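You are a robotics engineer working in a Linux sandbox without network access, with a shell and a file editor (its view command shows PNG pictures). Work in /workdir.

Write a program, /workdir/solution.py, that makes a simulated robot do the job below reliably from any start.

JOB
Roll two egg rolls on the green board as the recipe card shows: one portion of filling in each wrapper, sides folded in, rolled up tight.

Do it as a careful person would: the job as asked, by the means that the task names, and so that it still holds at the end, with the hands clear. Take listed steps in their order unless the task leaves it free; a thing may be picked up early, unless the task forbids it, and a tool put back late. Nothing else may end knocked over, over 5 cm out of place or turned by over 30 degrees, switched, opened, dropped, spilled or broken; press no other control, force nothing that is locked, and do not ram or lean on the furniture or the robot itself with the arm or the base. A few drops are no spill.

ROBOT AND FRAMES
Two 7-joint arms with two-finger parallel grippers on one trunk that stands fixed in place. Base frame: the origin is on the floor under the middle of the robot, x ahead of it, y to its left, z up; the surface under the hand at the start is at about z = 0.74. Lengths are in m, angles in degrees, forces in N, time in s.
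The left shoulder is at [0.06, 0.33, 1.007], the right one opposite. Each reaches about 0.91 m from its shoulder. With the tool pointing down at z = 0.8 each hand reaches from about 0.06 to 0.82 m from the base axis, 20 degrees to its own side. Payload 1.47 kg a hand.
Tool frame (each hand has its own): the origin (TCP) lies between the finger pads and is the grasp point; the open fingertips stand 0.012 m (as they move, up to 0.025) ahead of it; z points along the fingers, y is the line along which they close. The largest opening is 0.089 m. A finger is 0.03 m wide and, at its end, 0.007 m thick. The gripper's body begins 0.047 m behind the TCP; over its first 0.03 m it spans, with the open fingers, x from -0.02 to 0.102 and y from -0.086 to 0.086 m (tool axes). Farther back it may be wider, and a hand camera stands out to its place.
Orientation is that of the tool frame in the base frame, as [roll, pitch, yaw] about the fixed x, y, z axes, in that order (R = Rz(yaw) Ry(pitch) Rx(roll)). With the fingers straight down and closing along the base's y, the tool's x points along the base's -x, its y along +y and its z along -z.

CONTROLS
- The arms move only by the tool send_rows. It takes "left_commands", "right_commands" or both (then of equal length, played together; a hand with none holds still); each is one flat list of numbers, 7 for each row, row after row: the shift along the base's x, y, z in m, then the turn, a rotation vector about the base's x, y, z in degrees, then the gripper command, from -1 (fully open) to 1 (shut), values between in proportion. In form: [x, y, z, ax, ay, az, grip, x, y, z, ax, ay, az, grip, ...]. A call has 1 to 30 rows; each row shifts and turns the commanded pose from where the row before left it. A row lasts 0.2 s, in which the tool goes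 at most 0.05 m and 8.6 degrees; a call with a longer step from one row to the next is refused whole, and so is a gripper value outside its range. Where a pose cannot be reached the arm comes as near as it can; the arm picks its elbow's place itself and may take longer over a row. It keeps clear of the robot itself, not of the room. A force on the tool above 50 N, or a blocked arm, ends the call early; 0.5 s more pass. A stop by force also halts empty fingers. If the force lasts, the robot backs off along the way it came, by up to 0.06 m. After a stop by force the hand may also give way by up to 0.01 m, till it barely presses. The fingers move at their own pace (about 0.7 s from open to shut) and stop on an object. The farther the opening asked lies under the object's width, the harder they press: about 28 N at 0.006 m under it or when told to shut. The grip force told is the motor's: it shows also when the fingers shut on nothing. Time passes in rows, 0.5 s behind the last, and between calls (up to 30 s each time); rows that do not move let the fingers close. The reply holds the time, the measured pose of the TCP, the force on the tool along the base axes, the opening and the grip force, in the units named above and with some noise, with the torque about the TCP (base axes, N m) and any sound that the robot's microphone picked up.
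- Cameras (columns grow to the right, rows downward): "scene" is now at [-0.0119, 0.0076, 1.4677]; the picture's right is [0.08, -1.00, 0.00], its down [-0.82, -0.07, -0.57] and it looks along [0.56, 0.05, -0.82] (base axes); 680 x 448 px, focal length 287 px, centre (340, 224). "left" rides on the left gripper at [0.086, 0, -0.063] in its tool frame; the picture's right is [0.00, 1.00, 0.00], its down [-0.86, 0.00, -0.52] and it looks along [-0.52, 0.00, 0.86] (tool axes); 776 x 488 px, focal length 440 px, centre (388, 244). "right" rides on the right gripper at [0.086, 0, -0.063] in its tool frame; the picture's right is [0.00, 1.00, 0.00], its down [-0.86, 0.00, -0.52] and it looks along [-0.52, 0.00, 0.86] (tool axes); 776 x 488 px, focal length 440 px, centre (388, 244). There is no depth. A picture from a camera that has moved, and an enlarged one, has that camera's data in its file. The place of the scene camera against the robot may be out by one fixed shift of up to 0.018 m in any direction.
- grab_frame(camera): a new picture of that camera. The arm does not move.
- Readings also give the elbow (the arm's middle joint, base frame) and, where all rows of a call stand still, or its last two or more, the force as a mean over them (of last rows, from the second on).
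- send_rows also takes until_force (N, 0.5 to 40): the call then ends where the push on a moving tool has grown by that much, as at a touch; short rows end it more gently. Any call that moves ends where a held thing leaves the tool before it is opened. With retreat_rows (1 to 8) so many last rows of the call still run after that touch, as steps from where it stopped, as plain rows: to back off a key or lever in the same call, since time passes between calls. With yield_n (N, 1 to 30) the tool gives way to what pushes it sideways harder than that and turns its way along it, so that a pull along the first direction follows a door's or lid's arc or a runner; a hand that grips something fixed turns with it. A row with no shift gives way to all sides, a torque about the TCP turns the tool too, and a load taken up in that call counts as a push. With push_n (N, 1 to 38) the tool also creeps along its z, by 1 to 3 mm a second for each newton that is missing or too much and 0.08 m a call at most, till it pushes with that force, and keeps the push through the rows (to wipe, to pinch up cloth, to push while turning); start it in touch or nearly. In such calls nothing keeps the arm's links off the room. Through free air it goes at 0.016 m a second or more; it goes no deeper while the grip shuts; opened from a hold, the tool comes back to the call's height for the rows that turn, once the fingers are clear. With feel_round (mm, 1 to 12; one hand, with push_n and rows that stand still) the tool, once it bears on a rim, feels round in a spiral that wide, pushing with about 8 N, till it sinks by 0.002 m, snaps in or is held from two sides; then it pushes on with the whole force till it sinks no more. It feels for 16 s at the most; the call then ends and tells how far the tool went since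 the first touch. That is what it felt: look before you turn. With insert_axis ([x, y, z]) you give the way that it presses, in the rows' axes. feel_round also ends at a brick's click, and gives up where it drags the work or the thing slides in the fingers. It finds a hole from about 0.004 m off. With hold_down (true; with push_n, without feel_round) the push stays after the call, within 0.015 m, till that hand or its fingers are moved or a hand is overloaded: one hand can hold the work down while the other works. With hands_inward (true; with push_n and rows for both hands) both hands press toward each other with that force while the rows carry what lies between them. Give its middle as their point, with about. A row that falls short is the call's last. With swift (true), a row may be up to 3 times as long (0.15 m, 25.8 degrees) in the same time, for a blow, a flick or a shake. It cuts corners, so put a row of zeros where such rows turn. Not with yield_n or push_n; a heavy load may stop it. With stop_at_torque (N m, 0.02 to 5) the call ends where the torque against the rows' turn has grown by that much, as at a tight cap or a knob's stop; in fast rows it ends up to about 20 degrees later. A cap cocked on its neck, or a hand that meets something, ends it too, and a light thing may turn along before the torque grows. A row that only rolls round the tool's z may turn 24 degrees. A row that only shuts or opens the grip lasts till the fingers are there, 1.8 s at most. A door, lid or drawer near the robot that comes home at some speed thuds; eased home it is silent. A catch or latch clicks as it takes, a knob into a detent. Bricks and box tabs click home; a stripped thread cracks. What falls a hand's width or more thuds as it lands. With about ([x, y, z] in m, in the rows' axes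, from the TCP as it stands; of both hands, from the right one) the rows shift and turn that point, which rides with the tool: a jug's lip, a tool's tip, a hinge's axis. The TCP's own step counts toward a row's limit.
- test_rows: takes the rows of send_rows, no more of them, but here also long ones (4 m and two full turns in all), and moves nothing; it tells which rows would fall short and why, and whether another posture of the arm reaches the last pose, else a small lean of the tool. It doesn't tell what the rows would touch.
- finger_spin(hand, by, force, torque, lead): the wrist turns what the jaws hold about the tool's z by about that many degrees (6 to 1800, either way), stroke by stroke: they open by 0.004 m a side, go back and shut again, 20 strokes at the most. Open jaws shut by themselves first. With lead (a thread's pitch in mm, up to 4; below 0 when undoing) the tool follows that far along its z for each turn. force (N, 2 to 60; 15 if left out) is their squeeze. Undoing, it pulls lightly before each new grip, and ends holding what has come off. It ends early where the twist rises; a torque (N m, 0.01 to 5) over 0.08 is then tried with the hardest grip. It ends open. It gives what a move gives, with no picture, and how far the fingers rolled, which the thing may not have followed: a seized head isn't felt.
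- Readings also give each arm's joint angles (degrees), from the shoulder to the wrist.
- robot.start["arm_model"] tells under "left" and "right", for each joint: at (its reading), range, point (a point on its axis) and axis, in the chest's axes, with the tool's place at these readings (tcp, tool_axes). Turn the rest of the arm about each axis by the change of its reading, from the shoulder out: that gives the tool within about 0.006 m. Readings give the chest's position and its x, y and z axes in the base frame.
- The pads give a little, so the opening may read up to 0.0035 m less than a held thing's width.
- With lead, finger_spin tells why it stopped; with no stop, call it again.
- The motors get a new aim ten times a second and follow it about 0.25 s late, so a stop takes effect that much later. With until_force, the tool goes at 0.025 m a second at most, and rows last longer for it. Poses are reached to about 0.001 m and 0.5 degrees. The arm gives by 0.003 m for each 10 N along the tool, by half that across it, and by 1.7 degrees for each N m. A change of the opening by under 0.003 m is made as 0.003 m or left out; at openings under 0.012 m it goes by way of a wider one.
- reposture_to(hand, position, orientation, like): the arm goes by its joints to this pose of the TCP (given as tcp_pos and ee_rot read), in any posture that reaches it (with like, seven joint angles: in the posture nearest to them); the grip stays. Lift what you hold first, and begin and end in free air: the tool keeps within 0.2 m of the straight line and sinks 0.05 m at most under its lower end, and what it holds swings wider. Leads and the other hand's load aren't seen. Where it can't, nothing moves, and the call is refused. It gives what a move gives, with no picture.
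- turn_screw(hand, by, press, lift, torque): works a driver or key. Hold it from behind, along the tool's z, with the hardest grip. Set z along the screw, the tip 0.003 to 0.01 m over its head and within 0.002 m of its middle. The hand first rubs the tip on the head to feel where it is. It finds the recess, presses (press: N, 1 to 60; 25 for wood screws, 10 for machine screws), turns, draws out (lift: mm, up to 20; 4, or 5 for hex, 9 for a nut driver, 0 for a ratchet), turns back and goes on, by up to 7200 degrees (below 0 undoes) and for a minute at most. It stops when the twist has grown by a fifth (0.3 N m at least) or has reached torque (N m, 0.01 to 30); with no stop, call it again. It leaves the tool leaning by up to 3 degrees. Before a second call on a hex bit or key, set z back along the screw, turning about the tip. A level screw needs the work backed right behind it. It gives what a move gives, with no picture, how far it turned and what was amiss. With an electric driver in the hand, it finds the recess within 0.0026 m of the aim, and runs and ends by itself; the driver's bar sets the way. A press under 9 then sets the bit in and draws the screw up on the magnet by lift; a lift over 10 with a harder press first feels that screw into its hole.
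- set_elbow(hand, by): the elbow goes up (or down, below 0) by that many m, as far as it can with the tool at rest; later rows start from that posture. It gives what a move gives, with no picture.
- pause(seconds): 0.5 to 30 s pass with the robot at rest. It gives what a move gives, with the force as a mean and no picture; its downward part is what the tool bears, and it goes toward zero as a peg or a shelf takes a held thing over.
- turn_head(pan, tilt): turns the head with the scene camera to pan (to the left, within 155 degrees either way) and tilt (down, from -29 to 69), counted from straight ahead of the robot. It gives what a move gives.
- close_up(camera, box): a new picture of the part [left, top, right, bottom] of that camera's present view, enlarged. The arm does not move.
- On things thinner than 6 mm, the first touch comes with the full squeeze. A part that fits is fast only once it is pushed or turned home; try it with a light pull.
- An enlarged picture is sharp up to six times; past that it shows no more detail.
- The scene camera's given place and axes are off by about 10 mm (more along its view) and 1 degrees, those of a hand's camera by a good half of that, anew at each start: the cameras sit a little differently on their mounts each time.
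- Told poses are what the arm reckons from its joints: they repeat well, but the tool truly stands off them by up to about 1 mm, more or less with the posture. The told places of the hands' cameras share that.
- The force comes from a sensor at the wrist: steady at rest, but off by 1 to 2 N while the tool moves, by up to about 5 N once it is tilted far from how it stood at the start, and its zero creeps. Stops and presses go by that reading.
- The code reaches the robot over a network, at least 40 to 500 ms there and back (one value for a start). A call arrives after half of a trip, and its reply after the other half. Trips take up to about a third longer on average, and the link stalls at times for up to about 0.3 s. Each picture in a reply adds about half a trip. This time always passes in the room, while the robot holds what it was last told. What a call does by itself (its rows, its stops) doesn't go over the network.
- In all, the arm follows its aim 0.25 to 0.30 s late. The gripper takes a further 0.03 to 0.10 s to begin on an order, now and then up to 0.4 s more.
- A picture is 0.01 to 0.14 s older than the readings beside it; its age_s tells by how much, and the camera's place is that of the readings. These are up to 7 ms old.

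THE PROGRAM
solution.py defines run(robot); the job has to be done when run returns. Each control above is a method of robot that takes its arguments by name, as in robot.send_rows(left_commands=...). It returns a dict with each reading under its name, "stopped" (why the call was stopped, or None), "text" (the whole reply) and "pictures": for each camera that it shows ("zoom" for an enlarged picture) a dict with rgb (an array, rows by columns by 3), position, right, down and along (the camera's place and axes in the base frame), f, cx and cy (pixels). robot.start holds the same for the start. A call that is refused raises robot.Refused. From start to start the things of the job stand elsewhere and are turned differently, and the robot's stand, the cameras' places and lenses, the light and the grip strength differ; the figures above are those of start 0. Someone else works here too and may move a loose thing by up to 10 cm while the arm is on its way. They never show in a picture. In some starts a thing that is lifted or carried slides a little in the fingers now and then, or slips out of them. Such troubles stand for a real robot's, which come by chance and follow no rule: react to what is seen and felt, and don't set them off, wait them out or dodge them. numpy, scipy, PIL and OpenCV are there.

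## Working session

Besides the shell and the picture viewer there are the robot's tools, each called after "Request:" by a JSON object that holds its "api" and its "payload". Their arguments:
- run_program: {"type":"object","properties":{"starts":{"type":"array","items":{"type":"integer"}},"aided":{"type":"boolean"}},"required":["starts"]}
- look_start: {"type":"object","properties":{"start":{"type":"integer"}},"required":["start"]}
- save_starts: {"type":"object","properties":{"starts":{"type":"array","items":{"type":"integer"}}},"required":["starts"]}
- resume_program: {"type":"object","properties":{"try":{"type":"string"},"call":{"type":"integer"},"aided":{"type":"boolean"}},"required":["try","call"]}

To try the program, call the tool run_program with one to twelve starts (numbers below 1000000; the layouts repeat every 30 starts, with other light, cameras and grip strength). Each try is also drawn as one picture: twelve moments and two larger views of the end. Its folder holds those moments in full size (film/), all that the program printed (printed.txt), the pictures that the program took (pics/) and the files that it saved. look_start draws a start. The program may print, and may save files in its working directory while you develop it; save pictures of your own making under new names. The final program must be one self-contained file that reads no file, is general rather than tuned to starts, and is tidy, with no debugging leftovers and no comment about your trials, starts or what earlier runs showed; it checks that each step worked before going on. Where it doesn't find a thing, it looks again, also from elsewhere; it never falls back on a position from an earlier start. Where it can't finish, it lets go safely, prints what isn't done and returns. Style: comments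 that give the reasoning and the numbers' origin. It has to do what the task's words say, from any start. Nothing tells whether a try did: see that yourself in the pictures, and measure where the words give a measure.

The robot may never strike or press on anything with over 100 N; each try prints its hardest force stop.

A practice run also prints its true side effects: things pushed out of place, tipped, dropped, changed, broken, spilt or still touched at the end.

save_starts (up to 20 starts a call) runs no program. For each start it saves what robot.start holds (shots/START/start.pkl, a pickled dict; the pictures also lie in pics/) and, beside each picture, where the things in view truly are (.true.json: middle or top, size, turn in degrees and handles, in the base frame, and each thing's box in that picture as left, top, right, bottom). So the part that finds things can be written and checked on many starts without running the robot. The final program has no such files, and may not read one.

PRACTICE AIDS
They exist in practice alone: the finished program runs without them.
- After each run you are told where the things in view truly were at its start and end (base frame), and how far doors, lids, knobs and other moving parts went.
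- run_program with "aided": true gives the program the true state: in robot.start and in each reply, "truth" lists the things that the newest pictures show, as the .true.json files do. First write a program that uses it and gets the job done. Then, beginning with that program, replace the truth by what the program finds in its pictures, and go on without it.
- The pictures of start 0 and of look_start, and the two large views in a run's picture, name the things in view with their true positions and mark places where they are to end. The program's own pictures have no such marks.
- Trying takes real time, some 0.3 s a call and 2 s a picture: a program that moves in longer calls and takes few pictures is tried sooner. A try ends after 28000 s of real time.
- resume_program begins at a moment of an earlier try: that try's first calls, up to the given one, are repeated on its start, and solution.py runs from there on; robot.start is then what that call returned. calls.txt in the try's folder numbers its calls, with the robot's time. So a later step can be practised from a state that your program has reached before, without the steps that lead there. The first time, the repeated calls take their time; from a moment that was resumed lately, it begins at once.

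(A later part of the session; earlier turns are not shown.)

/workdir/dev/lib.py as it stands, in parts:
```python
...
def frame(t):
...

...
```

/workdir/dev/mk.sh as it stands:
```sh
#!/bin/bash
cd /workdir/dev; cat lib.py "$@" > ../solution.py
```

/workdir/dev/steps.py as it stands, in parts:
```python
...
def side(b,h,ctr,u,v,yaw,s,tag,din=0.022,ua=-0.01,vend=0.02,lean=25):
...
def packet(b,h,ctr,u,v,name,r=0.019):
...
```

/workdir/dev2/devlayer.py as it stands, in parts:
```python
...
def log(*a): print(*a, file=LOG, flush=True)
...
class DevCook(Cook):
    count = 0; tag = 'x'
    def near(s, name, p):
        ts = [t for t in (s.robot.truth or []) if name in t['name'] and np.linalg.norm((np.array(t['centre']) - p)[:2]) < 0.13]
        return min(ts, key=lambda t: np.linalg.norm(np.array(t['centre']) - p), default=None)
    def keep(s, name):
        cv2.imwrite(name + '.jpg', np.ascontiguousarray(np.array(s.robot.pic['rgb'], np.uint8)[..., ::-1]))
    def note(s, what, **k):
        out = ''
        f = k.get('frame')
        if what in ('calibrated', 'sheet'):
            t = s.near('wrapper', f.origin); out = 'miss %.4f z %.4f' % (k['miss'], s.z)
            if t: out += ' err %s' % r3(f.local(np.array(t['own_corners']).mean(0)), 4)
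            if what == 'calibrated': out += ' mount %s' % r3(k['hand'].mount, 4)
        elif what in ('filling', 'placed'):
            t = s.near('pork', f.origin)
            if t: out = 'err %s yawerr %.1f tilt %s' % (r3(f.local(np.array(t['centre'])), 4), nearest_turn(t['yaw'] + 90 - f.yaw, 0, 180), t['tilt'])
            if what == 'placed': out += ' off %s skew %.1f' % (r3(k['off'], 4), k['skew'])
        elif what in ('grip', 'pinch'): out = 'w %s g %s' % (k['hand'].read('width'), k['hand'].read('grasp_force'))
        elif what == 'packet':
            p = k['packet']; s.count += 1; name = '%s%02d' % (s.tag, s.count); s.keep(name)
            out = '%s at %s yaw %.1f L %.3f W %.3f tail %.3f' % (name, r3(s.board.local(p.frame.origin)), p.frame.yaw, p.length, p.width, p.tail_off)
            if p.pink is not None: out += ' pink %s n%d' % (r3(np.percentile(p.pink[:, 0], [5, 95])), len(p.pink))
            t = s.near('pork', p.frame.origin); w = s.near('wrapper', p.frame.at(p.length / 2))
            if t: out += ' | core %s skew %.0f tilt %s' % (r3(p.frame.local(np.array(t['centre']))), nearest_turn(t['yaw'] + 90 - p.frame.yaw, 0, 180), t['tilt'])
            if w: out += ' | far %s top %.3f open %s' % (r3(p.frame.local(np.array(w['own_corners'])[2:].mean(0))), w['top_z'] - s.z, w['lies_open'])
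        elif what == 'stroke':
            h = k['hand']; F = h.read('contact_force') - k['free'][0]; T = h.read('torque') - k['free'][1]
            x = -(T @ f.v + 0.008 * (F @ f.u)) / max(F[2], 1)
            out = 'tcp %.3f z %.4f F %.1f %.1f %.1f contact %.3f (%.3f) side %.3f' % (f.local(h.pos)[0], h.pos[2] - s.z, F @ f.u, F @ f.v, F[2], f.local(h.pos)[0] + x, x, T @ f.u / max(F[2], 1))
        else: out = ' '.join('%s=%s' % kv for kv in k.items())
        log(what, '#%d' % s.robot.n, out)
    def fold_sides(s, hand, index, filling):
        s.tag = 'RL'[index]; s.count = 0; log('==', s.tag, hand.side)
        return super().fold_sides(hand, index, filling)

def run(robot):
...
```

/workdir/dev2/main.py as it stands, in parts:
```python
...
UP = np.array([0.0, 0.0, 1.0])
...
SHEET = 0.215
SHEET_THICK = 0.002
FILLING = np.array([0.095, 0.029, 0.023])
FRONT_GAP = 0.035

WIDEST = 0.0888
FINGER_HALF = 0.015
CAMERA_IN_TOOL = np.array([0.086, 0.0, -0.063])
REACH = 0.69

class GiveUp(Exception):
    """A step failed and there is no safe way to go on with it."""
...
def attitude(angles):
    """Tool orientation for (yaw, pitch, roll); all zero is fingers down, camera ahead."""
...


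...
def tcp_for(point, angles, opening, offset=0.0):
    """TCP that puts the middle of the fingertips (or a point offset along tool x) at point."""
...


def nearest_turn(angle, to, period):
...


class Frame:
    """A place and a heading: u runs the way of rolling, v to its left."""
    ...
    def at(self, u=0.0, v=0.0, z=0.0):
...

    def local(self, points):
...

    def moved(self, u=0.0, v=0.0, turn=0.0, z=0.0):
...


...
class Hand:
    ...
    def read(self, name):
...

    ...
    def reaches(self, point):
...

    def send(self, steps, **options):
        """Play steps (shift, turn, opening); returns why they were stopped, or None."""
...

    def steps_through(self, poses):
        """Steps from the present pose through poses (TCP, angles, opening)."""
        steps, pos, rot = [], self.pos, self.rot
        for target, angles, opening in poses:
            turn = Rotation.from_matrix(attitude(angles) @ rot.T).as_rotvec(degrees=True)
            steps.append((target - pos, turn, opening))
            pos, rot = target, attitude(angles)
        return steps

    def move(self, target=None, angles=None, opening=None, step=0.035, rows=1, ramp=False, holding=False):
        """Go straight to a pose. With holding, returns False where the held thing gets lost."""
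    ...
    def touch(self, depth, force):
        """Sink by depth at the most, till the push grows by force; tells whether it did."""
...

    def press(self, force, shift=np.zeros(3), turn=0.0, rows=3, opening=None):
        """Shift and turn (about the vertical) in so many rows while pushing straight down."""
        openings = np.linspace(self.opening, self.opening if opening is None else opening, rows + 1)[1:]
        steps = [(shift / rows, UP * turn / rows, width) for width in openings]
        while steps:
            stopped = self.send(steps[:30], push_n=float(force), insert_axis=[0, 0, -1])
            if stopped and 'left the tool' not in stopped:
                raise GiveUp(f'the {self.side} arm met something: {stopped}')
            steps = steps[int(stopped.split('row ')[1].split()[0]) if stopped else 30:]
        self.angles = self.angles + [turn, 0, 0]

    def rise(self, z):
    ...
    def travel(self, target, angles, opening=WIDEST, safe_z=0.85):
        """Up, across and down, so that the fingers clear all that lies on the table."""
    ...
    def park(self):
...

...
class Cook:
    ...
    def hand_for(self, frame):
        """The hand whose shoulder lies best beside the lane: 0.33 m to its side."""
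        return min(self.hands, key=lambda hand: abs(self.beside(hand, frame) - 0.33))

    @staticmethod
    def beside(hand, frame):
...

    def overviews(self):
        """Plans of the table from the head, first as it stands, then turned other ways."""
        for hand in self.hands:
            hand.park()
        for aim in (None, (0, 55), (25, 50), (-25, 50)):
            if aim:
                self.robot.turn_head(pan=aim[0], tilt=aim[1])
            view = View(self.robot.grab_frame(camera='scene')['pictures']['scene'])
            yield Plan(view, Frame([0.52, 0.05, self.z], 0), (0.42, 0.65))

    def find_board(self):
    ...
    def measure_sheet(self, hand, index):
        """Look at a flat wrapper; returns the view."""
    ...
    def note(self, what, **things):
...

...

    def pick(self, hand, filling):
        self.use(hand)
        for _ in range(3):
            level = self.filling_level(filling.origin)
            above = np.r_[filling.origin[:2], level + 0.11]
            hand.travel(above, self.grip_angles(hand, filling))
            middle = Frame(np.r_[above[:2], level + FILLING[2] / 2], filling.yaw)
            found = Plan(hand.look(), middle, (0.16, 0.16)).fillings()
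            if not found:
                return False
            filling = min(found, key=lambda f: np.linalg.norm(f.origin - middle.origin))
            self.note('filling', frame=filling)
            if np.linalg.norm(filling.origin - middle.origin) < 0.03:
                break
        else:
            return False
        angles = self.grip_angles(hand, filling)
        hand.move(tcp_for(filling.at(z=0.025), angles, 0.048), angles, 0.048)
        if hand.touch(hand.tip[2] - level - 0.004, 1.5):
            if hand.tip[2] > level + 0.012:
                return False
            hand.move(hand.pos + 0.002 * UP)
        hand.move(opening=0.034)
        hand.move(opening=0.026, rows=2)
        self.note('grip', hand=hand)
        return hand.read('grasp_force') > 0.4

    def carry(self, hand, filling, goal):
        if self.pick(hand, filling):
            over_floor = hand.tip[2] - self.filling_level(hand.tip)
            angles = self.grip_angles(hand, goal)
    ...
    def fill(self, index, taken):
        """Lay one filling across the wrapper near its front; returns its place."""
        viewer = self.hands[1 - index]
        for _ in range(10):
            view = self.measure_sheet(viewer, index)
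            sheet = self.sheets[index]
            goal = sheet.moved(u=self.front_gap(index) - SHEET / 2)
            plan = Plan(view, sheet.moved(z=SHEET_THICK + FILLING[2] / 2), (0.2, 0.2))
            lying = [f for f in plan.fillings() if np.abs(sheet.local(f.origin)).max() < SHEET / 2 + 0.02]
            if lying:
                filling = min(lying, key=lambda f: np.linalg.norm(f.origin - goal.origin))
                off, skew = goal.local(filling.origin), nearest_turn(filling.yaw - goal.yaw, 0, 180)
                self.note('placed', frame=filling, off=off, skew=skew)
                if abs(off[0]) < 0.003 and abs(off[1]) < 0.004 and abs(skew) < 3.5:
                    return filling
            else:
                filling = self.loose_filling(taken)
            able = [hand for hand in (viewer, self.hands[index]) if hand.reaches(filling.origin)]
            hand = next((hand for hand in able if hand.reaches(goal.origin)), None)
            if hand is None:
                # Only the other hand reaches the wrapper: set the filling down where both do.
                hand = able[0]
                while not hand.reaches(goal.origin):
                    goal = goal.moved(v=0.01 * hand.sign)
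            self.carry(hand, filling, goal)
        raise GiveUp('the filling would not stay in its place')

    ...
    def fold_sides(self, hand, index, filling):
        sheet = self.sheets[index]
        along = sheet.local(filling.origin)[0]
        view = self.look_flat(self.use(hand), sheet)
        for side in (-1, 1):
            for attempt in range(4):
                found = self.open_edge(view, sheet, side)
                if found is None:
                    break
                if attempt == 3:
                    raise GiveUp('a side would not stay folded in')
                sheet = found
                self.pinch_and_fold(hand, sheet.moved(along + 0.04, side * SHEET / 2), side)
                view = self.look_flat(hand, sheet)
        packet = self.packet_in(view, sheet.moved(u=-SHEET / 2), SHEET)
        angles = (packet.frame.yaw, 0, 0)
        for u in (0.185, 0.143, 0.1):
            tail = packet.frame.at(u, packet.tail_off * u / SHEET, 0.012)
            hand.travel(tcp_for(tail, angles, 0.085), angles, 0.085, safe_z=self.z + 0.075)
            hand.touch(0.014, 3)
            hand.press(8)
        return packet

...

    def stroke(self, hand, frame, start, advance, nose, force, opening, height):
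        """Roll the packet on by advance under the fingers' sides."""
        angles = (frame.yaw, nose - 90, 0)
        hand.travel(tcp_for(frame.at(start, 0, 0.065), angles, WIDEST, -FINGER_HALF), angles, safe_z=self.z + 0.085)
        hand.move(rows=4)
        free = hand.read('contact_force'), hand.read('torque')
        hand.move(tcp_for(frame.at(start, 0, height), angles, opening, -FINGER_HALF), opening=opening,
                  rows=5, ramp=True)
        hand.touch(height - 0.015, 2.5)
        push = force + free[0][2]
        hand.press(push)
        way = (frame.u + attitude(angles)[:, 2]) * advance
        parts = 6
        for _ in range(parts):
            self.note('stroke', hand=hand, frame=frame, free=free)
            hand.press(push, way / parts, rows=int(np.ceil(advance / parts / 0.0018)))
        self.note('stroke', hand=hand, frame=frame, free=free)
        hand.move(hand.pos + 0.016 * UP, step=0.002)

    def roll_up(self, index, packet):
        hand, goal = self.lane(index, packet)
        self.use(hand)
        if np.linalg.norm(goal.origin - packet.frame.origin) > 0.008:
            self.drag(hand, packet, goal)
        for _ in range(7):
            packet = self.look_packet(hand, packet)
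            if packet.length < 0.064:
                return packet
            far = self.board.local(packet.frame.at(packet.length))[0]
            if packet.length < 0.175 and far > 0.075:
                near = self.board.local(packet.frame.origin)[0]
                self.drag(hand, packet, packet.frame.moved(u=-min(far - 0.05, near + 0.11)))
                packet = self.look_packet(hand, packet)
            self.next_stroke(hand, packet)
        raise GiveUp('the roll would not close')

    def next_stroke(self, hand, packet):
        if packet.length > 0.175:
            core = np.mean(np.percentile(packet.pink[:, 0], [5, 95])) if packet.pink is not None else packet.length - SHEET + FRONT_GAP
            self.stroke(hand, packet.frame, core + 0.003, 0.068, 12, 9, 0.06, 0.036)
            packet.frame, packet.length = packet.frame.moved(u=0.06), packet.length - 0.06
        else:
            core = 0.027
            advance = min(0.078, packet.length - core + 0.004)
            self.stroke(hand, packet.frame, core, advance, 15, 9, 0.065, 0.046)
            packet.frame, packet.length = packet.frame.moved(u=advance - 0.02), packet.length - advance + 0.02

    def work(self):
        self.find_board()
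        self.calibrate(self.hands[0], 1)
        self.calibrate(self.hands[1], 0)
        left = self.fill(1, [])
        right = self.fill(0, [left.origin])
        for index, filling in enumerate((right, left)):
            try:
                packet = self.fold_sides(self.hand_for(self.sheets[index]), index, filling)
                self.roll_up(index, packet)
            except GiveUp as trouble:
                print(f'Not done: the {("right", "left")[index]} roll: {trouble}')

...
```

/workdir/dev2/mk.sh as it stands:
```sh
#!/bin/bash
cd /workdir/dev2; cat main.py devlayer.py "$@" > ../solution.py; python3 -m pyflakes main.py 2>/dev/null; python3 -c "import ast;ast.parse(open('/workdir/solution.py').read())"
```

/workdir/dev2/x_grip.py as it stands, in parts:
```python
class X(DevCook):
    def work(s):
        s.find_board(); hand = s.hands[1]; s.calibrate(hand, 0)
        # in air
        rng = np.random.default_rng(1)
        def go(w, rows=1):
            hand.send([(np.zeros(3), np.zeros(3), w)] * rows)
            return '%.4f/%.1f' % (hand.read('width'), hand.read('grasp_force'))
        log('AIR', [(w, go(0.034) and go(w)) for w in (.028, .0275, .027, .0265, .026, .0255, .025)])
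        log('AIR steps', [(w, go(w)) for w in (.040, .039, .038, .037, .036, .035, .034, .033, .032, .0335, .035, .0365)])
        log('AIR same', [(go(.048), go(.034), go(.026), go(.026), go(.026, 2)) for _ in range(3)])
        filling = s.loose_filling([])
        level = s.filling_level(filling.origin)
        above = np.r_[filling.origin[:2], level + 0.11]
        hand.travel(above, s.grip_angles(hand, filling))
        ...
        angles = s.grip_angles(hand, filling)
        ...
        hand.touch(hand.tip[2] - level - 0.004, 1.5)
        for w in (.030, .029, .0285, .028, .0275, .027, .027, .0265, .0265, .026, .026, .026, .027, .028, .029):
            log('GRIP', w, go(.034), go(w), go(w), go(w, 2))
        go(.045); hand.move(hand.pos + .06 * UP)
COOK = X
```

Request:
{"api": "run_program", "payload": {"starts": [7,1,2], "aided": true}}

```text
start 7: the program ran to its end; ended at 185 s after 124 calls; force stops 0; side effects: none; picture: runs/030_start7/film.png
truly, at the start (base frame, m): square wrapper middle [0.482, 0.239, 0.753], its own corners [[0.375, 0.348, 0.753], [0.373, 0.133, 0.753], [0.588, 0.13, 0.753], [0.59, 0.345, 0.753]], 100% lying open; square wrapper middle [0.479, -0.011, 0.753], its own corners [[0.373, 0.098, 0.753], [0.371, -0.117, 0.753], [0.586, -0.12, 0.753], [0.588, 0.095, 0.753]], 100% lying open; pork filling portion middle [0.499, -0.268, 0.756], turned -78.0 degrees; pork filling portion middle [0.568, -0.253, 0.756], turned -78.0 degrees; square filling dish middle [0.534, -0.261, 0.746], turned -78.0 degrees; green rolling board middle [0.481, 0.114, 0.746], turned -91.0 degrees; mini egg roll middle [0.51, -0.51, 0.757], turned 0.0 degrees; mini egg roll middle [0.39, -0.51, 0.757], turned 0.0 degrees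; mini egg roll middle [0.51, -0.562, 0.757], turned 0.0 degrees; recipe card middle [0.783, 0.137, 0.873], turned -86.0 degrees; mini egg roll middle [0.39, -0.562, 0.757], turned 0.0 degrees; small baking sheet middle [0.45, -0.588, 0.745], turned -90.0 degrees; mini egg roll middle [0.51, -0.614, 0.757], turned 0.0 degrees; mini egg roll middle [0.39, -0.614, 0.757], turned 0.0 degrees
truly, at the end (base frame, m): square wrapper middle [0.482, 0.239, 0.753], its own corners [[0.375, 0.348, 0.753], [0.373, 0.133, 0.753], [0.588, 0.13, 0.753], [0.59, 0.345, 0.753]], 100% lying open; square wrapper middle [0.479, -0.011, 0.753], its own corners [[0.373, 0.098, 0.753], [0.371, -0.117, 0.753], [0.586, -0.12, 0.753], [0.588, 0.095, 0.753]], 100% lying open; pork filling portion middle [0.499, -0.268, 0.756], turned -78.0 degrees; pork filling portion middle [0.566, -0.254, 0.756], turned -78.0 degrees; mini egg roll middle [0.39, -0.51, 0.757], turned 0.0 degrees; mini egg roll middle [0.39, -0.562, 0.757], turned 0.0 degrees; mini egg roll middle [0.39, -0.614, 0.757], turned 0.0 degrees; mini egg roll middle [0.39, -0.666, 0.757], turned 0.0 degrees; small baking sheet middle [0.45, -0.588, 0.745], turned -90.0 degrees; mini egg roll middle [0.51, -0.51, 0.757], turned 0.0 degrees; mini egg roll middle [0.51, -0.562, 0.757], turned 0.0 degrees; mini egg roll middle [0.51, -0.614, 0.757], turned 0.0 degrees; mini egg roll middle [0.51, -0.666, 0.757], turned 0.0 degrees; leg block middle [0.38, -0.86, 0.75], turned -90.0 degrees

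start 1: the program ran to its end; ended at 191 s after 124 calls; force stops 0; side effects: none; picture: runs/030_start1/film.png
truly, at the start (base frame, m): square wrapper middle [0.609, 0.299, 0.753], its own corners [[0.51, 0.414, 0.753], [0.494, 0.2, 0.753], [0.709, 0.184, 0.753], [0.724, 0.399, 0.753]], 100% lying open; square wrapper middle [0.591, 0.05, 0.753], its own corners [[0.492, 0.165, 0.753], [0.476, -0.05, 0.753], [0.691, -0.065, 0.753], [0.706, 0.149, 0.753]], 100% lying open; pork filling portion middle [0.604, -0.251, 0.756], turned -98.0 degrees; pork filling portion middle [0.673, -0.26, 0.756], turned -98.0 degrees; green rolling board middle [0.6, 0.175, 0.746], turned -94.0 degrees; square filling dish middle [0.639, -0.255, 0.746], turned -98.0 degrees
truly, at the end (base frame, m): square wrapper middle [0.609, 0.299, 0.753], its own corners [[0.51, 0.414, 0.753], [0.494, 0.2, 0.753], [0.709, 0.184, 0.753], [0.724, 0.399, 0.753]], 100% lying open; square wrapper middle [0.591, 0.05, 0.753], its own corners [[0.492, 0.165, 0.753], [0.476, -0.05, 0.753], [0.691, -0.065, 0.753], [0.706, 0.149, 0.753]], 100% lying open; pork filling portion middle [0.602, -0.25, 0.756], turned -98.0 degrees; pork filling portion middle [0.673, -0.26, 0.756], turned -98.0 degrees; mini egg roll middle [0.54, -0.51, 0.757], turned 0.0 degrees; mini egg roll middle [0.54, -0.562, 0.757], turned 0.0 degrees; mini egg roll middle [0.54, -0.614, 0.757], turned 0.0 degrees; mini egg roll middle [0.54, -0.666, 0.757], turned 0.0 degrees; small baking sheet middle [0.6, -0.588, 0.745], turned -90.0 degrees; rack leg middle [0.53, -0.8, 0.783], turned -90.0 degrees

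start 2: the program ran to its end; ended at 161 s after 124 calls; force stops 0; side effects: none; picture: runs/030_start2/film.png
truly, at the start (base frame, m): square wrapper middle [0.566, 0.341, 0.753], its own corners [[0.456, 0.447, 0.753], [0.46, 0.232, 0.753], [0.675, 0.236, 0.753], [0.671, 0.451, 0.753]], 100% lying open; square wrapper middle [0.571, 0.091, 0.753], its own corners [[0.461, 0.197, 0.753], [0.465, -0.018, 0.753], [0.68, -0.014, 0.753], [0.676, 0.201, 0.753]], 100% lying open; pork filling portion middle [0.496, -0.155, 0.756], turned -91.0 degrees; pork filling portion middle [0.566, -0.156, 0.756], turned -91.0 degrees; green rolling board middle [0.568, 0.216, 0.746], turned -89.0 degrees; square filling dish middle [0.531, -0.155, 0.746], turned -91.0 degrees; mini egg roll middle [0.49, -0.41, 0.757], turned 0.0 degrees; mini egg roll middle [0.61, -0.41, 0.757], turned 0.0 degrees; recipe card middle [0.86, 0.279, 0.873], turned -95.0 degrees
truly, at the end (base frame, m): square wrapper middle [0.566, 0.341, 0.753], its own corners [[0.456, 0.447, 0.753], [0.46, 0.232, 0.753], [0.675, 0.236, 0.753], [0.671, 0.451, 0.753]], 100% lying open; square wrapper middle [0.571, 0.091, 0.753], its own corners [[0.461, 0.197, 0.753], [0.465, -0.018, 0.753], [0.68, -0.014, 0.753], [0.676, 0.201, 0.753]], 100% lying open; pork filling portion middle [0.496, -0.155, 0.756], turned -91.0 degrees; pork filling portion middle [0.535, -0.138, 0.756], turned -98.0 degrees; mini egg roll middle [0.49, -0.514, 0.757], turned 0.0 degrees; mini egg roll middle [0.49, -0.566, 0.757], turned 0.0 degrees; mini egg roll middle [0.49, -0.462, 0.757], turned 0.0 degrees; rack leg middle [0.48, -0.7, 0.783], turned -90.0 degrees; mini egg roll middle [0.49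, -0.41, 0.757], turned 0.0 degrees; rack leg middle [0.48, -0.74, 0.783], turned -90.0 degrees; small baking sheet middle [0.55, -0.488, 0.745], turned -90.0 degrees; leg block middle [0.48, -0.76, 0.75], turned -90.0 degrees; mini egg roll middle [0.61, -0.514, 0.757], turned 0.0 degrees; mini egg roll middle [0.61, -0.566, 0.757], turned 0.0 degrees; mini egg roll middle [0.61, -0.462, 0.757], turned 0.0 degrees; mini egg roll middle [0.61, -0.41, 0.757], turned 0.0 degrees
```

```bash
cd /workdir/runs; for d in 030_*; do echo $d; grep -E '^(AIR|GRIP)' $d/log.txt | tr -d "'"; done
```

```text
030_start1
AIR [(0.028, 0.0284/0.0), (0.0275, 0.0272/0.3), (0.027, 0.0272/0.1), (0.0265, 0.0264/0.1), (0.026, 0.0264/0.0), (0.0255, 0.0252/0.0), (0.025, 0.0252/0.0)]
AIR steps [(0.04, 0.0404/0.0), (0.039, 0.0404/0.1), (0.038, 0.0372/0.1), (0.037, 0.0372/0.0), (0.036, 0.0372/0.0), (0.035, 0.0344/0.0), (0.034, 0.0344/0.1), (0.033, 0.0344/0.0), (0.032, 0.0312/0.0), (0.0335, 0.0344/0.1), (0.035, 0.0344/0.0), (0.0365, 0.0372/0.0)]
AIR same [(0.0484/0.0, 0.0344/0.0, 0.0264/0.1, 0.0264/0.0, 0.0264/0.1), (0.0484/0.1, 0.0344/0.2, 0.0264/0.0, 0.0264/0.0, 0.0264/0.0), (0.0484/0.0, 0.0344/0.1, 0.0264/0.0, 0.0264/0.0, 0.0264/0.0)]
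GRIP 0.03 0.0344/0.1 0.0304/0.3 0.0304/0.1 0.0304/0.5
GRIP 0.029 0.0344/0.0 0.0292/0.0 0.0292/0.1 0.0292/0.0
GRIP 0.0285 0.0344/0.0 0.0284/0.8 0.0284/0.4 0.0284/0.1
GRIP 0.028 0.0344/0.1 0.0288/0.7 0.0288/0.5 0.0288/0.1
GRIP 0.0275 0.0336/0.0 0.0280/0.8 0.0280/0.8 0.0280/0.1
GRIP 0.027 0.0336/0.1 0.0272/0.8 0.0272/1.0 0.0272/1.2
GRIP 0.027 0.0340/0.0 0.0272/0.3 0.0272/0.6 0.0272/1.2
GRIP 0.0265 0.0344/0.0 0.0268/0.8 0.0268/0.3 0.0268/0.4
GRIP 0.0265 0.0336/0.0 0.0272/0.7 0.0264/0.1 0.0268/0.5
GRIP 0.026 0.0336/0.0 0.0260/0.6 0.0260/0.4 0.0260/0.5
GRIP 0.026 0.0336/0.1 0.0260/0.7 0.0260/0.1 0.0260/0.6
GRIP 0.026 0.0340/0.0 0.0260/0.3 0.0260/0.4 0.0260/0.2
GRIP 0.027 0.0340/0.1 0.0272/0.0 0.0272/0.2 0.0272/0.0
GRIP 0.028 0.0340/0.0 0.0280/0.0 0.0280/0.1 0.0280/0.0
GRIP 0.029 0.0340/0.2 0.0292/0.0 0.0292/0.1 0.0292/0.1
030_start2
AIR [(0.028, 0.0275/0.0), (0.0275, 0.0275/0.0), (0.027, 0.0268/0.0), (0.0265, 0.0268/0.0), (0.026, 0.0256/0.1), (0.0255, 0.0256/0.0), (0.025, 0.0248/0.1)]
AIR steps [(0.04, 0.0396/0.0), (0.039, 0.0396/0.0), (0.038, 0.0396/0.0), (0.037, 0.0367/0.1), (0.036, 0.0367/0.1), (0.035, 0.0367/0.0), (0.034, 0.0337/0.0), (0.033, 0.0337/0.1), (0.032, 0.0337/0.0), (0.0335, 0.0337/0.1), (0.035, 0.0337/0.0), (0.0365, 0.0367/0.0)]
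AIR same [(0.0475/0.0, 0.0337/0.0, 0.0256/0.1, 0.0256/0.2, 0.0256/0.0), (0.0475/0.1, 0.0337/0.0, 0.0256/0.1, 0.0256/0.0, 0.0256/0.1), (0.0475/0.2, 0.0337/0.0, 0.0256/0.0, 0.0256/0.1, 0.0256/0.1)]
GRIP 0.03 0.0340/0.1 0.0301/0.1 0.0301/0.0 0.0301/0.5
GRIP 0.029 0.0340/0.1 0.0288/0.6 0.0288/0.2 0.0288/0.4
GRIP 0.0285 0.0337/0.0 0.0288/0.0 0.0288/0.2 0.0288/0.1
GRIP 0.028 0.0337/0.1 0.0275/0.1 0.0275/0.6 0.0275/0.8
GRIP 0.0275 0.0337/0.0 0.0275/0.1 0.0275/0.1 0.0275/0.0
GRIP 0.027 0.0337/0.0 0.0268/0.1 0.0268/0.1 0.0268/0.1
GRIP 0.027 0.0337/0.0 0.0268/0.0 0.0268/0.0 0.0268/0.0
GRIP 0.0265 0.0337/0.0 0.0265/0.0 0.0268/0.1 0.0268/0.1
GRIP 0.0265 0.0337/0.1 0.0265/0.1 0.0265/0.0 0.0265/0.0
GRIP 0.026 0.0337/0.0 0.0256/0.0 0.0256/0.0 0.0256/0.1
GRIP 0.026 0.0337/0.0 0.0256/0.0 0.0256/0.1 0.0256/0.1
GRIP 0.026 0.0337/0.1 0.0256/0.1 0.0256/0.0 0.0256/0.1
GRIP 0.027 0.0337/0.1 0.0265/0.1 0.0265/0.0 0.0265/0.0
GRIP 0.028 0.0337/0.0 0.0275/0.1 0.0275/0.2 0.0275/0.0
GRIP 0.029 0.0337/0.0 0.0284/0.1 0.0284/0.1 0.0284/0.1
030_start7
AIR [(0.028, 0.0281/0.0), (0.0275, 0.0281/0.1), (0.027, 0.0268/0.0), (0.0265, 0.0268/0.0), (0.026, 0.0259/0.0), (0.0255, 0.0259/0.1), (0.025, 0.0248/0.0)]
AIR steps [(0.04, 0.0400/0.2), (0.039, 0.0400/0.1), (0.038, 0.0367/0.0), (0.037, 0.0367/0.1), (0.036, 0.0367/0.0), (0.035, 0.0340/0.0), (0.034, 0.0340/0.1), (0.033, 0.0340/0.0), (0.032, 0.0308/0.0), (0.0335, 0.0340/0.1), (0.035, 0.0340/0.1), (0.0365, 0.0367/0.1)]
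AIR same [(0.0481/0.1, 0.0340/0.0, 0.0259/0.1, 0.0259/0.0, 0.0259/0.1), (0.0481/0.0, 0.0340/0.0, 0.0259/0.0, 0.0259/0.1, 0.0259/0.0), (0.0481/0.1, 0.0340/0.1, 0.0259/0.1, 0.0259/0.1, 0.0259/0.1)]
GRIP 0.03 0.0337/0.2 0.0295/0.3 0.0295/0.0 0.0295/0.4
GRIP 0.029 0.0337/0.1 0.0288/0.0 0.0288/0.1 0.0288/1.0
GRIP 0.0285 0.0337/0.1 0.0288/0.2 0.0288/0.7 0.0288/0.3
GRIP 0.028 0.0337/0.0 0.0281/0.9 0.0281/0.4 0.0281/0.8
GRIP 0.0275 0.0340/0.0 0.0236/13.0 0.0275/0.1 0.0281/0.0
GRIP 0.027 0.0340/0.1 0.0272/0.6 0.0272/0.6 0.0272/0.2
GRIP 0.027 0.0340/0.1 0.0275/0.2 0.0275/0.7 0.0275/0.9
GRIP 0.0265 0.0344/0.1 0.0268/0.6 0.0268/0.2 0.0268/0.3
GRIP 0.0265 0.0337/0.1 0.0268/0.1 0.0272/0.4 0.0272/0.7
GRIP 0.026 0.0340/0.1 0.0239/17.4 0.0268/0.8 0.0268/0.3
GRIP 0.026 0.0337/0.0 0.0265/0.4 0.0265/1.5 0.0265/0.9
GRIP 0.026 0.0340/0.0 0.0265/0.1 0.0268/0.5 0.0268/0.3
GRIP 0.027 0.0337/0.0 0.0268/0.3 0.0268/0.1 0.0268/0.3
GRIP 0.028 0.0337/0.1 0.0275/0.1 0.0275/0.1 0.0275/0.0
GRIP 0.029 0.0337/0.1 0.0288/0.1 0.0288/0.0 0.0288/0.1
```

```bash
cd /workdir/dev2; python3 - <<'EOF'
s=open('x_grip.py').read()
a=s.index("        log('AIR', [");b=s.index("        filling = s.loose")
s=s[:a]+s[b:]
a=s.index("        for w in (.030");b=s.index("        go(.045)")
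s=s[:a]+'''        def steps(ws):
            hand.send([(np.zeros(3), np.zeros(3), w) for w in ws]); return '%.4f/%.1f' % (hand.read('width'), hand.read('grasp_force'))
        log('GRIP stepwise', [(go(.0357), steps([.0326, .0295, .0264]))[1] for _ in range(16)])
        log('GRIP ramp', [(go(.0357), steps(np.linspace(.0357, .0264, 10)))[1] for _ in range(8)])
        log('GRIP direct', [(go(.0357), steps([.0264]))[1] for _ in range(12)])
'''+s[b:]
open('x_grip.py','w').write(s)
EOF
./mk.sh x_grip.py
```

```text
(no output)
```

Request:
{"api": "run_program", "payload": {"starts": [7,37,0], "aided": true}}

```text
start 7: the program ran to its end; ended at 169 s after 95 calls; force stops 0; side effects: none; picture: runs/031_start7/film.png
truly, at the start (base frame, m): square wrapper middle [0.482, 0.239, 0.753], its own corners [[0.375, 0.348, 0.753], [0.373, 0.133, 0.753], [0.588, 0.13, 0.753], [0.59, 0.345, 0.753]], 100% lying open; square wrapper middle [0.479, -0.011, 0.753], its own corners [[0.373, 0.098, 0.753], [0.371, -0.117, 0.753], [0.586, -0.12, 0.753], [0.588, 0.095, 0.753]], 100% lying open; pork filling portion middle [0.499, -0.268, 0.756], turned -78.0 degrees; pork filling portion middle [0.568, -0.253, 0.756], turned -78.0 degrees; square filling dish middle [0.534, -0.261, 0.746], turned -78.0 degrees; green rolling board middle [0.481, 0.114, 0.746], turned -91.0 degrees; mini egg roll middle [0.51, -0.51, 0.757], turned 0.0 degrees; mini egg roll middle [0.39, -0.51, 0.757], turned 0.0 degrees; mini egg roll middle [0.51, -0.562, 0.757], turned 0.0 degrees; recipe card middle [0.783, 0.137, 0.873], turned -86.0 degrees; mini egg roll middle [0.39, -0.562, 0.757], turned 0.0 degrees; small baking sheet middle [0.45, -0.588, 0.745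], turned -90.0 degrees; mini egg roll middle [0.51, -0.614, 0.757], turned 0.0 degrees; mini egg roll middle [0.39, -0.614, 0.757], turned 0.0 degrees
truly, at the end (base frame, m): square wrapper middle [0.482, 0.239, 0.753], its own corners [[0.375, 0.348, 0.753], [0.373, 0.133, 0.753], [0.588, 0.13, 0.753], [0.59, 0.345, 0.753]], 100% lying open; square wrapper middle [0.479, -0.011, 0.753], its own corners [[0.373, 0.098, 0.753], [0.371, -0.117, 0.753], [0.586, -0.12, 0.753], [0.588, 0.095, 0.753]], 100% lying open; pork filling portion middle [0.499, -0.268, 0.756], turned -78.0 degrees; pork filling portion middle [0.569, -0.253, 0.756], turned -78.0 degrees; mini egg roll middle [0.39, -0.51, 0.757], turned 0.0 degrees; mini egg roll middle [0.39, -0.562, 0.757], turned 0.0 degrees; mini egg roll middle [0.39, -0.614, 0.757], turned 0.0 degrees; mini egg roll middle [0.39, -0.666, 0.757], turned 0.0 degrees; small baking sheet middle [0.45, -0.588, 0.745], turned -90.0 degrees; mini egg roll middle [0.51, -0.51, 0.757], turned 0.0 degrees; mini egg roll middle [0.51, -0.562, 0.757], turned 0.0 degrees; mini egg roll middle [0.51, -0.614, 0.757], turned 0.0 degrees; mini egg roll middle [0.51, -0.666, 0.757], turned 0.0 degrees; leg block middle [0.38, -0.86, 0.75], turned -90.0 degrees

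start 37: the program ran to its end; ended at 165 s after 95 calls; force stops 0; side effects: none; picture: runs/031_start37/film.png
truly, at the start (base frame, m): square wrapper middle [0.482, 0.239, 0.753], its own corners [[0.375, 0.348, 0.753], [0.373, 0.133, 0.753], [0.588, 0.13, 0.753], [0.59, 0.345, 0.753]], 100% lying open; square wrapper middle [0.479, -0.011, 0.753], its own corners [[0.373, 0.098, 0.753], [0.371, -0.117, 0.753], [0.586, -0.12, 0.753], [0.588, 0.095, 0.753]], 100% lying open; pork filling portion middle [0.499, -0.268, 0.756], turned -78.0 degrees; pork filling portion middle [0.568, -0.253, 0.756], turned -78.0 degrees; green rolling board middle [0.481, 0.114, 0.746], turned -91.0 degrees; square filling dish middle [0.534, -0.261, 0.746], turned -78.0 degrees; recipe card middle [0.783, 0.137, 0.873], turned -86.0 degrees
truly, at the end (base frame, m): square wrapper middle [0.482, 0.239, 0.753], its own corners [[0.375, 0.348, 0.753], [0.373, 0.133, 0.753], [0.588, 0.13, 0.753], [0.59, 0.345, 0.753]], 100% lying open; square wrapper middle [0.479, -0.011, 0.753], its own corners [[0.373, 0.098, 0.753], [0.371, -0.117, 0.753], [0.586, -0.12, 0.753], [0.588, 0.095, 0.753]], 100% lying open; pork filling portion middle [0.499, -0.268, 0.756], turned -78.0 degrees; pork filling portion middle [0.569, -0.253, 0.756], turned -78.0 degrees; mini egg roll middle [0.39, -0.51, 0.757], turned 0.0 degrees; mini egg roll middle [0.39, -0.562, 0.757], turned 0.0 degrees; mini egg roll middle [0.39, -0.614, 0.757], turned 0.0 degrees; mini egg roll middle [0.39, -0.666, 0.757], turned 0.0 degrees; small baking sheet middle [0.45, -0.588, 0.745], turned -90.0 degrees; mini egg roll middle [0.51, -0.51, 0.757], turned 0.0 degrees; mini egg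 roll middle [0.51, -0.562, 0.757], turned 0.0 degrees; mini egg roll middle [0.51, -0.614, 0.757], turned 0.0 degrees; mini egg roll middle [0.51, -0.666, 0.757], turned 0.0 degrees; leg block middle [0.38, -0.86, 0.75], turned -90.0 degrees

start 0: the program ran to its end; ended at 149 s after 95 calls; force stops 0; side effects: none; picture: runs/031_start0/film.png
truly, at the start (base frame, m): square wrapper middle [0.513, 0.282, 0.753], its own corners [[0.416, 0.399, 0.753], [0.396, 0.185, 0.753], [0.61, 0.165, 0.753], [0.63, 0.379, 0.753]], 100% lying open; square wrapper middle [0.489, 0.033, 0.753], its own corners [[0.392, 0.15, 0.753], [0.372, -0.064, 0.753], [0.586, -0.084, 0.753], [0.606, 0.13, 0.753]], 100% lying open; pork filling portion middle [0.545, -0.25, 0.756], turned -67.0 degrees; pork filling portion middle [0.609, -0.223, 0.756], turned -67.0 degrees; green rolling board middle [0.501, 0.157, 0.746], turned -95.0 degrees; square filling dish middle [0.577, -0.236, 0.746], turned -67.0 degrees; recipe card middle [0.799, 0.079, 0.873], turned -89.0 degrees; mini egg roll middle [0.44, -0.51, 0.757], turned 0.0 degrees; mini egg roll middle [0.56, -0.51, 0.757], turned 0.0 degrees; mini egg roll middle [0.44, -0.562, 0.757], turned 0.0 degrees
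truly, at the end (base frame, m): square wrapper middle [0.513, 0.282, 0.753], its own corners [[0.416, 0.399, 0.753], [0.396, 0.185, 0.753], [0.61, 0.165, 0.753], [0.63, 0.379, 0.753]], 100% lying open; square wrapper middle [0.489, 0.033, 0.753], its own corners [[0.392, 0.15, 0.753], [0.372, -0.064, 0.753], [0.586, -0.084, 0.753], [0.606, 0.13, 0.753]], 100% lying open; pork filling portion middle [0.545, -0.249, 0.756], turned -67.0 degrees; pork filling portion middle [0.61, -0.222, 0.756], turned -66.0 degrees; mini egg roll middle [0.44, -0.51, 0.757], turned 0.0 degrees; mini egg roll middle [0.44, -0.562, 0.757], turned 0.0 degrees; mini egg roll middle [0.44, -0.614, 0.757], turned 0.0 degrees; mini egg roll middle [0.44, -0.666, 0.757], turned 0.0 degrees; small baking sheet middle [0.5, -0.588, 0.745], turned -90.0 degrees; mini egg roll middle [0.56, -0.51, 0.757], turned 0.0 degrees; mini egg roll middle [0.56, -0.562, 0.757], turned 0.0 degrees; rack leg middle [0.43, -0.8, 0.783], turned -90.0 degrees; mini egg roll middle [0.56, -0.614, 0.757], turned 0.0 degrees; mini egg roll middle [0.56, -0.666, 0.757], turned 0.0 degrees; rack leg middle [0.43, -0.84, 0.783], turned -90.0 degrees
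```

```bash
cd /workdir/runs; for d in 031_*; do echo $d; grep -E '^(AIR|GRIP)' $d/log.txt | tr -d "'," | sed 's/0\.0//g'; done
```

```text
031_start0
GRIP stepwise [260/2.1 268/1.0 260/2.1 264/1.6 260/2.2 268/1.4 268/1.4 268/1.0 268/1.1 268/1.2 260/1.9 268/1.2 260/1.9 260/2.2 268/1.5 260/1.8]
GRIP ramp [256/1.5 256/1.4 260/1.2 264/1.0 268/ 268/0.1 268/0.1 268/]
GRIP direct [268/ 268/0.1 268/0.1 268/0.1 268/ 268/ 268/ 268/ 268/0.1 268/ 268/0.2 268/0.1]
031_start37
GRIP stepwise [261/2.4 269/1.4 269/1.5 269/1.8 261/1.5 269/1.3 261/2.2 269/1.5 265/2.5 269/1.5 261/2.6 261/2.6 269/1.8 261/1.3 265/1.9 261/2.2]
GRIP ramp [265/1.9 265/1.9 261/2.5 261/2.6 261/1.9 273/2.5 269/1.6 261/2.4]
GRIP direct [261/2.3 261/1.9 265/2.0 261/1.6 261/1.5 265/1.3 261/2.1 265/1.9 269/ 265/0.9 269/0.2 269/0.3]
031_start7
GRIP stepwise [265/2.5 265/2.2 268/0.9 268/1.7 268/1.3 268/1.5 272/1.7 265/2.0 265/2.2 259/2.1 268/1.4 265/2.0 268/1.2 265/2.4 268/1.5 259/5.7]
GRIP ramp [265/1.9 268/0.9 268/0.2 252/16.0 265/ 268/0.3 265/0.6 272/0.4]
GRIP direct [268/0.5 268/0.7 268/0.4 265/0.6 265/0.8 268/0.4 268/0.3 268/0.2 265/1.2 265/0.5 268/0.3 268/0.5]
```

```bash
cd /workdir/dev2; python3 - <<'EOF'
s=open('main.py').read()
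def rep(a,b,n=1):
    global s
    assert s.count(a)>=1,a
    s=s.replace(a,b)
rep('''        steps = [(shift / rows, UP * turn / rows, width) for width in openings]
        while steps:
''','''        self.push_through([(shift / rows, UP * turn / rows, width) for width in openings], force)
        self.angles = self.angles + [turn, 0, 0]

    def push_through(self, steps, force):
        while steps:
''')
rep('''if stopped else 30:]
        self.angles = self.angles + [turn, 0, 0]
''','''if stopped else 30:]
''')
rep('''    def steps_through(self, poses):
        """Steps from the present pose through poses (TCP, angles, opening)."""
        steps, pos, rot = [], self.pos, self.rot
''','''    def steps_through(self, poses, start=None):
        """Steps through poses (TCP, angles, opening), from start or else the present pose."""
        steps = []
        pos, rot = (self.pos, self.rot) if start is None else (start[0], attitude(start[1]))
''')
rep('''0.33 m to its side."""
        return min(self.hands, key=lambda hand: abs(self.beside(hand, frame) - 0.33))
''','''0.33 m to its side, 0.48 m at most."""
        return min(self.hands, key=lambda hand: (self.beside(hand, frame) > 0.48,
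                                                 abs(self.beside(hand, frame) - 0.33)))

    def nearest_hand(self, frame):
        return min(self.hands, key=lambda hand: np.linalg.norm(frame.origin - hand.shoulder))
''')
rep("self.fold_sides(self.hand_for(self.sheets[index]), index, filling)","self.fold_sides(self.nearest_hand(self.sheets[index]), index, filling)")
# pick
rep('''    def pick(self, hand, filling):
''','''    def pick(self, hand, filling, shallow):
''')
rep('''        if hand.touch(hand.tip[2] - level - 0.004, 1.5):
            if hand.tip[2] > level + 0.012:
                return False
            hand.move(hand.pos + 0.002 * UP)
        hand.move(opening=0.034)
        hand.move(opening=0.026, rows=2)
        self.note('grip', hand=hand)
        return hand.read('grasp_force') > 0.4

    def carry(self, hand, filling, goal):
        if self.pick(hand, filling):
''','''        if hand.touch(hand.tip[2] - level - (0.0095 if shallow else 0.004), 1.5):
            if hand.tip[2] > level + 0.012:
                return False
            hand.move(hand.pos + 0.002 * UP)
        hand.send([(np.zeros(3), np.zeros(3), opening) for opening in (0.0358, 0.0327, 0.0296, 0.0265)])
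        if hand.read('grasp_force') < 0.5:
            hand.send([(np.zeros(3), np.zeros(3), opening) for opening in (0.0317, 0.0286, 0.0255)])
        self.note('grip', hand=hand)
        return True

    def carry(self, hand, filling, goal, shallow):
        if self.pick(hand, filling, shallow):
''')
rep('''        for _ in range(10):
            view = self.measure_sheet(viewer, index)
            sheet = self.sheets[index]
            goal = sheet.moved(u=self.front_gap(index) - SHEET / 2)
''','''        for attempt in range(12):
            view = self.measure_sheet(viewer, index)
            sheet = self.sheets[index]
            goal = sheet.moved(u=self.front_gap(index) - SHEET / 2)
''')
rep('''                hand = able[0]
                while not hand.reaches(goal.origin):
                    goal = goal.moved(v=0.01 * hand.sign)
            self.carry(hand, filling, goal)
''','''                hand, goal = able[0], goal.moved(v=able[0].sign * SHEET_PITCH)
            self.carry(hand, filling, goal, not lying and attempt % 3 == 2)
''')
rep("SHEET_THICK = 0.002\n","SHEET_THICK = 0.002\nSHEET_PITCH = 0.25\n")
rep("REACH = 0.69","REACH = 0.68")
rep('''            tail = packet.frame.at(u, packet.tail_off * u / SHEET, 0.012)
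''','''            tail = packet.frame.at(u, packet.tail_off * u / SHEET, 0.012)
            while not hand.reaches(tail):
                tail = tail - 0.01 * packet.frame.u
''')
a=s.index("    def stroke(self");b=s.index("    def roll_up")
s=s[:a]+'''    def stroke(self, hand, frame, start, advance, noses, force, opening, height, pace=0.0018):
        """Roll the packet on by advance under the fingers' sides."""
        def pose(t):
            nose = np.radians(noses[0] + (noses[1] - noses[0]) * t)
            behind_tip = advance * t - ROLL_RADIUS * nose
            tip = frame.at(start + advance * t + ROLL_RADIUS * np.sin(nose) + behind_tip * np.cos(nose), 0,
                           height + ROLL_RADIUS * (np.cos(nose) - 1) - behind_tip * np.sin(nose))
            angles = np.array([frame.yaw, np.degrees(nose) - 90, 0])
            return tcp_for(tip, angles, opening, -FINGER_HALF), angles, opening

        parts = 6
        rows = int(np.ceil(advance / parts / pace))
        poses = [pose(t) for t in np.linspace(0, 1, parts * rows + 1)]
        steps = hand.steps_through(poses[1:], poses[0])
        angles = poses[0][1]
        hand.travel(tcp_for(frame.at(start, 0, 0.065), angles, WIDEST, -FINGER_HALF), angles, safe_z=self.z + 0.085)
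        hand.move(rows=4)
        free = hand.read('contact_force'), hand.read('torque')
        hand.move(poses[0][0], opening=opening, rows=5, ramp=True)
        hand.touch(height - 0.015, 2.5)
        push = force + free[0][2]
        hand.press(push)
        for part in range(parts):
            self.note('stroke', hand=hand, frame=frame, free=free)
            hand.push_through(steps[part * rows:(part + 1) * rows], push)
        hand.angles = poses[-1][1]
        self.note('stroke', hand=hand, frame=frame, free=free)
        hand.move(hand.pos + 0.016 * UP, step=0.002)

'''+s[b:]
rep("FRONT_GAP = 0.035\n","FRONT_GAP = 0.035\nROLL_RADIUS = 0.018\n")
rep("0.068, 12, 9,","0.068, (12, 12), 9,")
rep("advance, 15, 9,","advance, (15, 15), 9,")
rep('''        for hand in self.hands:
            hand.park()


def run''','''        for hand in self.hands:
            try:
                hand.park()
            except GiveUp as trouble:
                print(f'Not done: moving clear: {trouble}')


def run''')
# the board's place from the two measured wrappers
rep('''        left = self.fill(1, [])
''','''        self.board = Frame((self.sheets[0].origin + self.sheets[1].origin) / 2, self.sheets[0].yaw)
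        left = self.fill(1, [])
''')
open('main.py','w').write(s)
d=open('devlayer.py').read()
d=d.replace('''T @ f.u / max(F[2], 1))
''','''T @ f.u / max(F[2], 1))
            if s.watch:
                s.robot.grab_frame(camera=h.side)
                t = s.near('pork', h.pos); w = s.near('wrapper', h.pos)
                if t: out += ' | core %.3f z %.3f tilt %s skew %.0f' % (f.local(np.array(t['centre']))[0], t['centre'][2] - s.z, t['tilt'], nearest_turn(t['yaw'] + 90 - f.yaw, 0, 180))
                if w: out += ' far %.3f' % f.local(np.array(w['own_corners'])[2:].mean(0))[0]
''').replace("count = 0; tag = 'x'","count = 0; tag = 'x'; watch = True")
open('devlayer.py','w').write(d)
EOF
cat > x_a.py <<'EOF'
class X(DevCook):
    def __init__(s, robot):
        super().__init__(robot)
        rng = np.random.default_rng(int(np.array(robot.start['pictures']['scene']['rgb']).sum()) + 1)
        opts = dict(gap=[.032, .036], n1=[(12, 12), (28, 10)], f1=[7, 10], w1=[.055, .065], n2=[(15, 15), (32, 14)], f2=[7, 10], ex=[.010, .018], pace=[.0018, .0011])
        flips = {k: rng.integers(2) for k in opts}
        s.P = [{k: v[(flips[k] + i) % 2] for k, v in opts.items()} for i in range(2)]
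    def front_gap(s, index): return s.P[index]['gap']
    def roll_up(s, index, packet):
        s.p = s.P[index]; s.strokes = 0; log('PARAMS', s.p)
        return super().roll_up(index, packet)
    def next_stroke(s, hand, packet):
        p = s.p; s.strokes += 1
        if s.strokes > 4: raise GiveUp('stroke limit')
        if packet.length > 0.175:
            core = packet.length - SHEET + p['gap'] + .004
            log('STROKE flip %.3f' % core)
            s.stroke(hand, packet.frame, core, 0.068, p['n1'], p['f1'], p['w1'], 0.036, p['pace'])
            packet.frame, packet.length = packet.frame.moved(u=0.05), packet.length - 0.05
        else:
            core = 0.027
            advance = min(0.076, packet.length - core + p['ex'])
            log('STROKE on %.3f' % advance)
            s.stroke(hand, packet.frame, core, advance, p['n2'], p['f2'], 0.065, 0.046, p['pace'])
            packet.frame, packet.length = packet.frame.moved(u=advance - 0.035), packet.length - advance + 0.035
COOK = X
EOF
./mk.sh x_a.py
```

```text
(no output)
```

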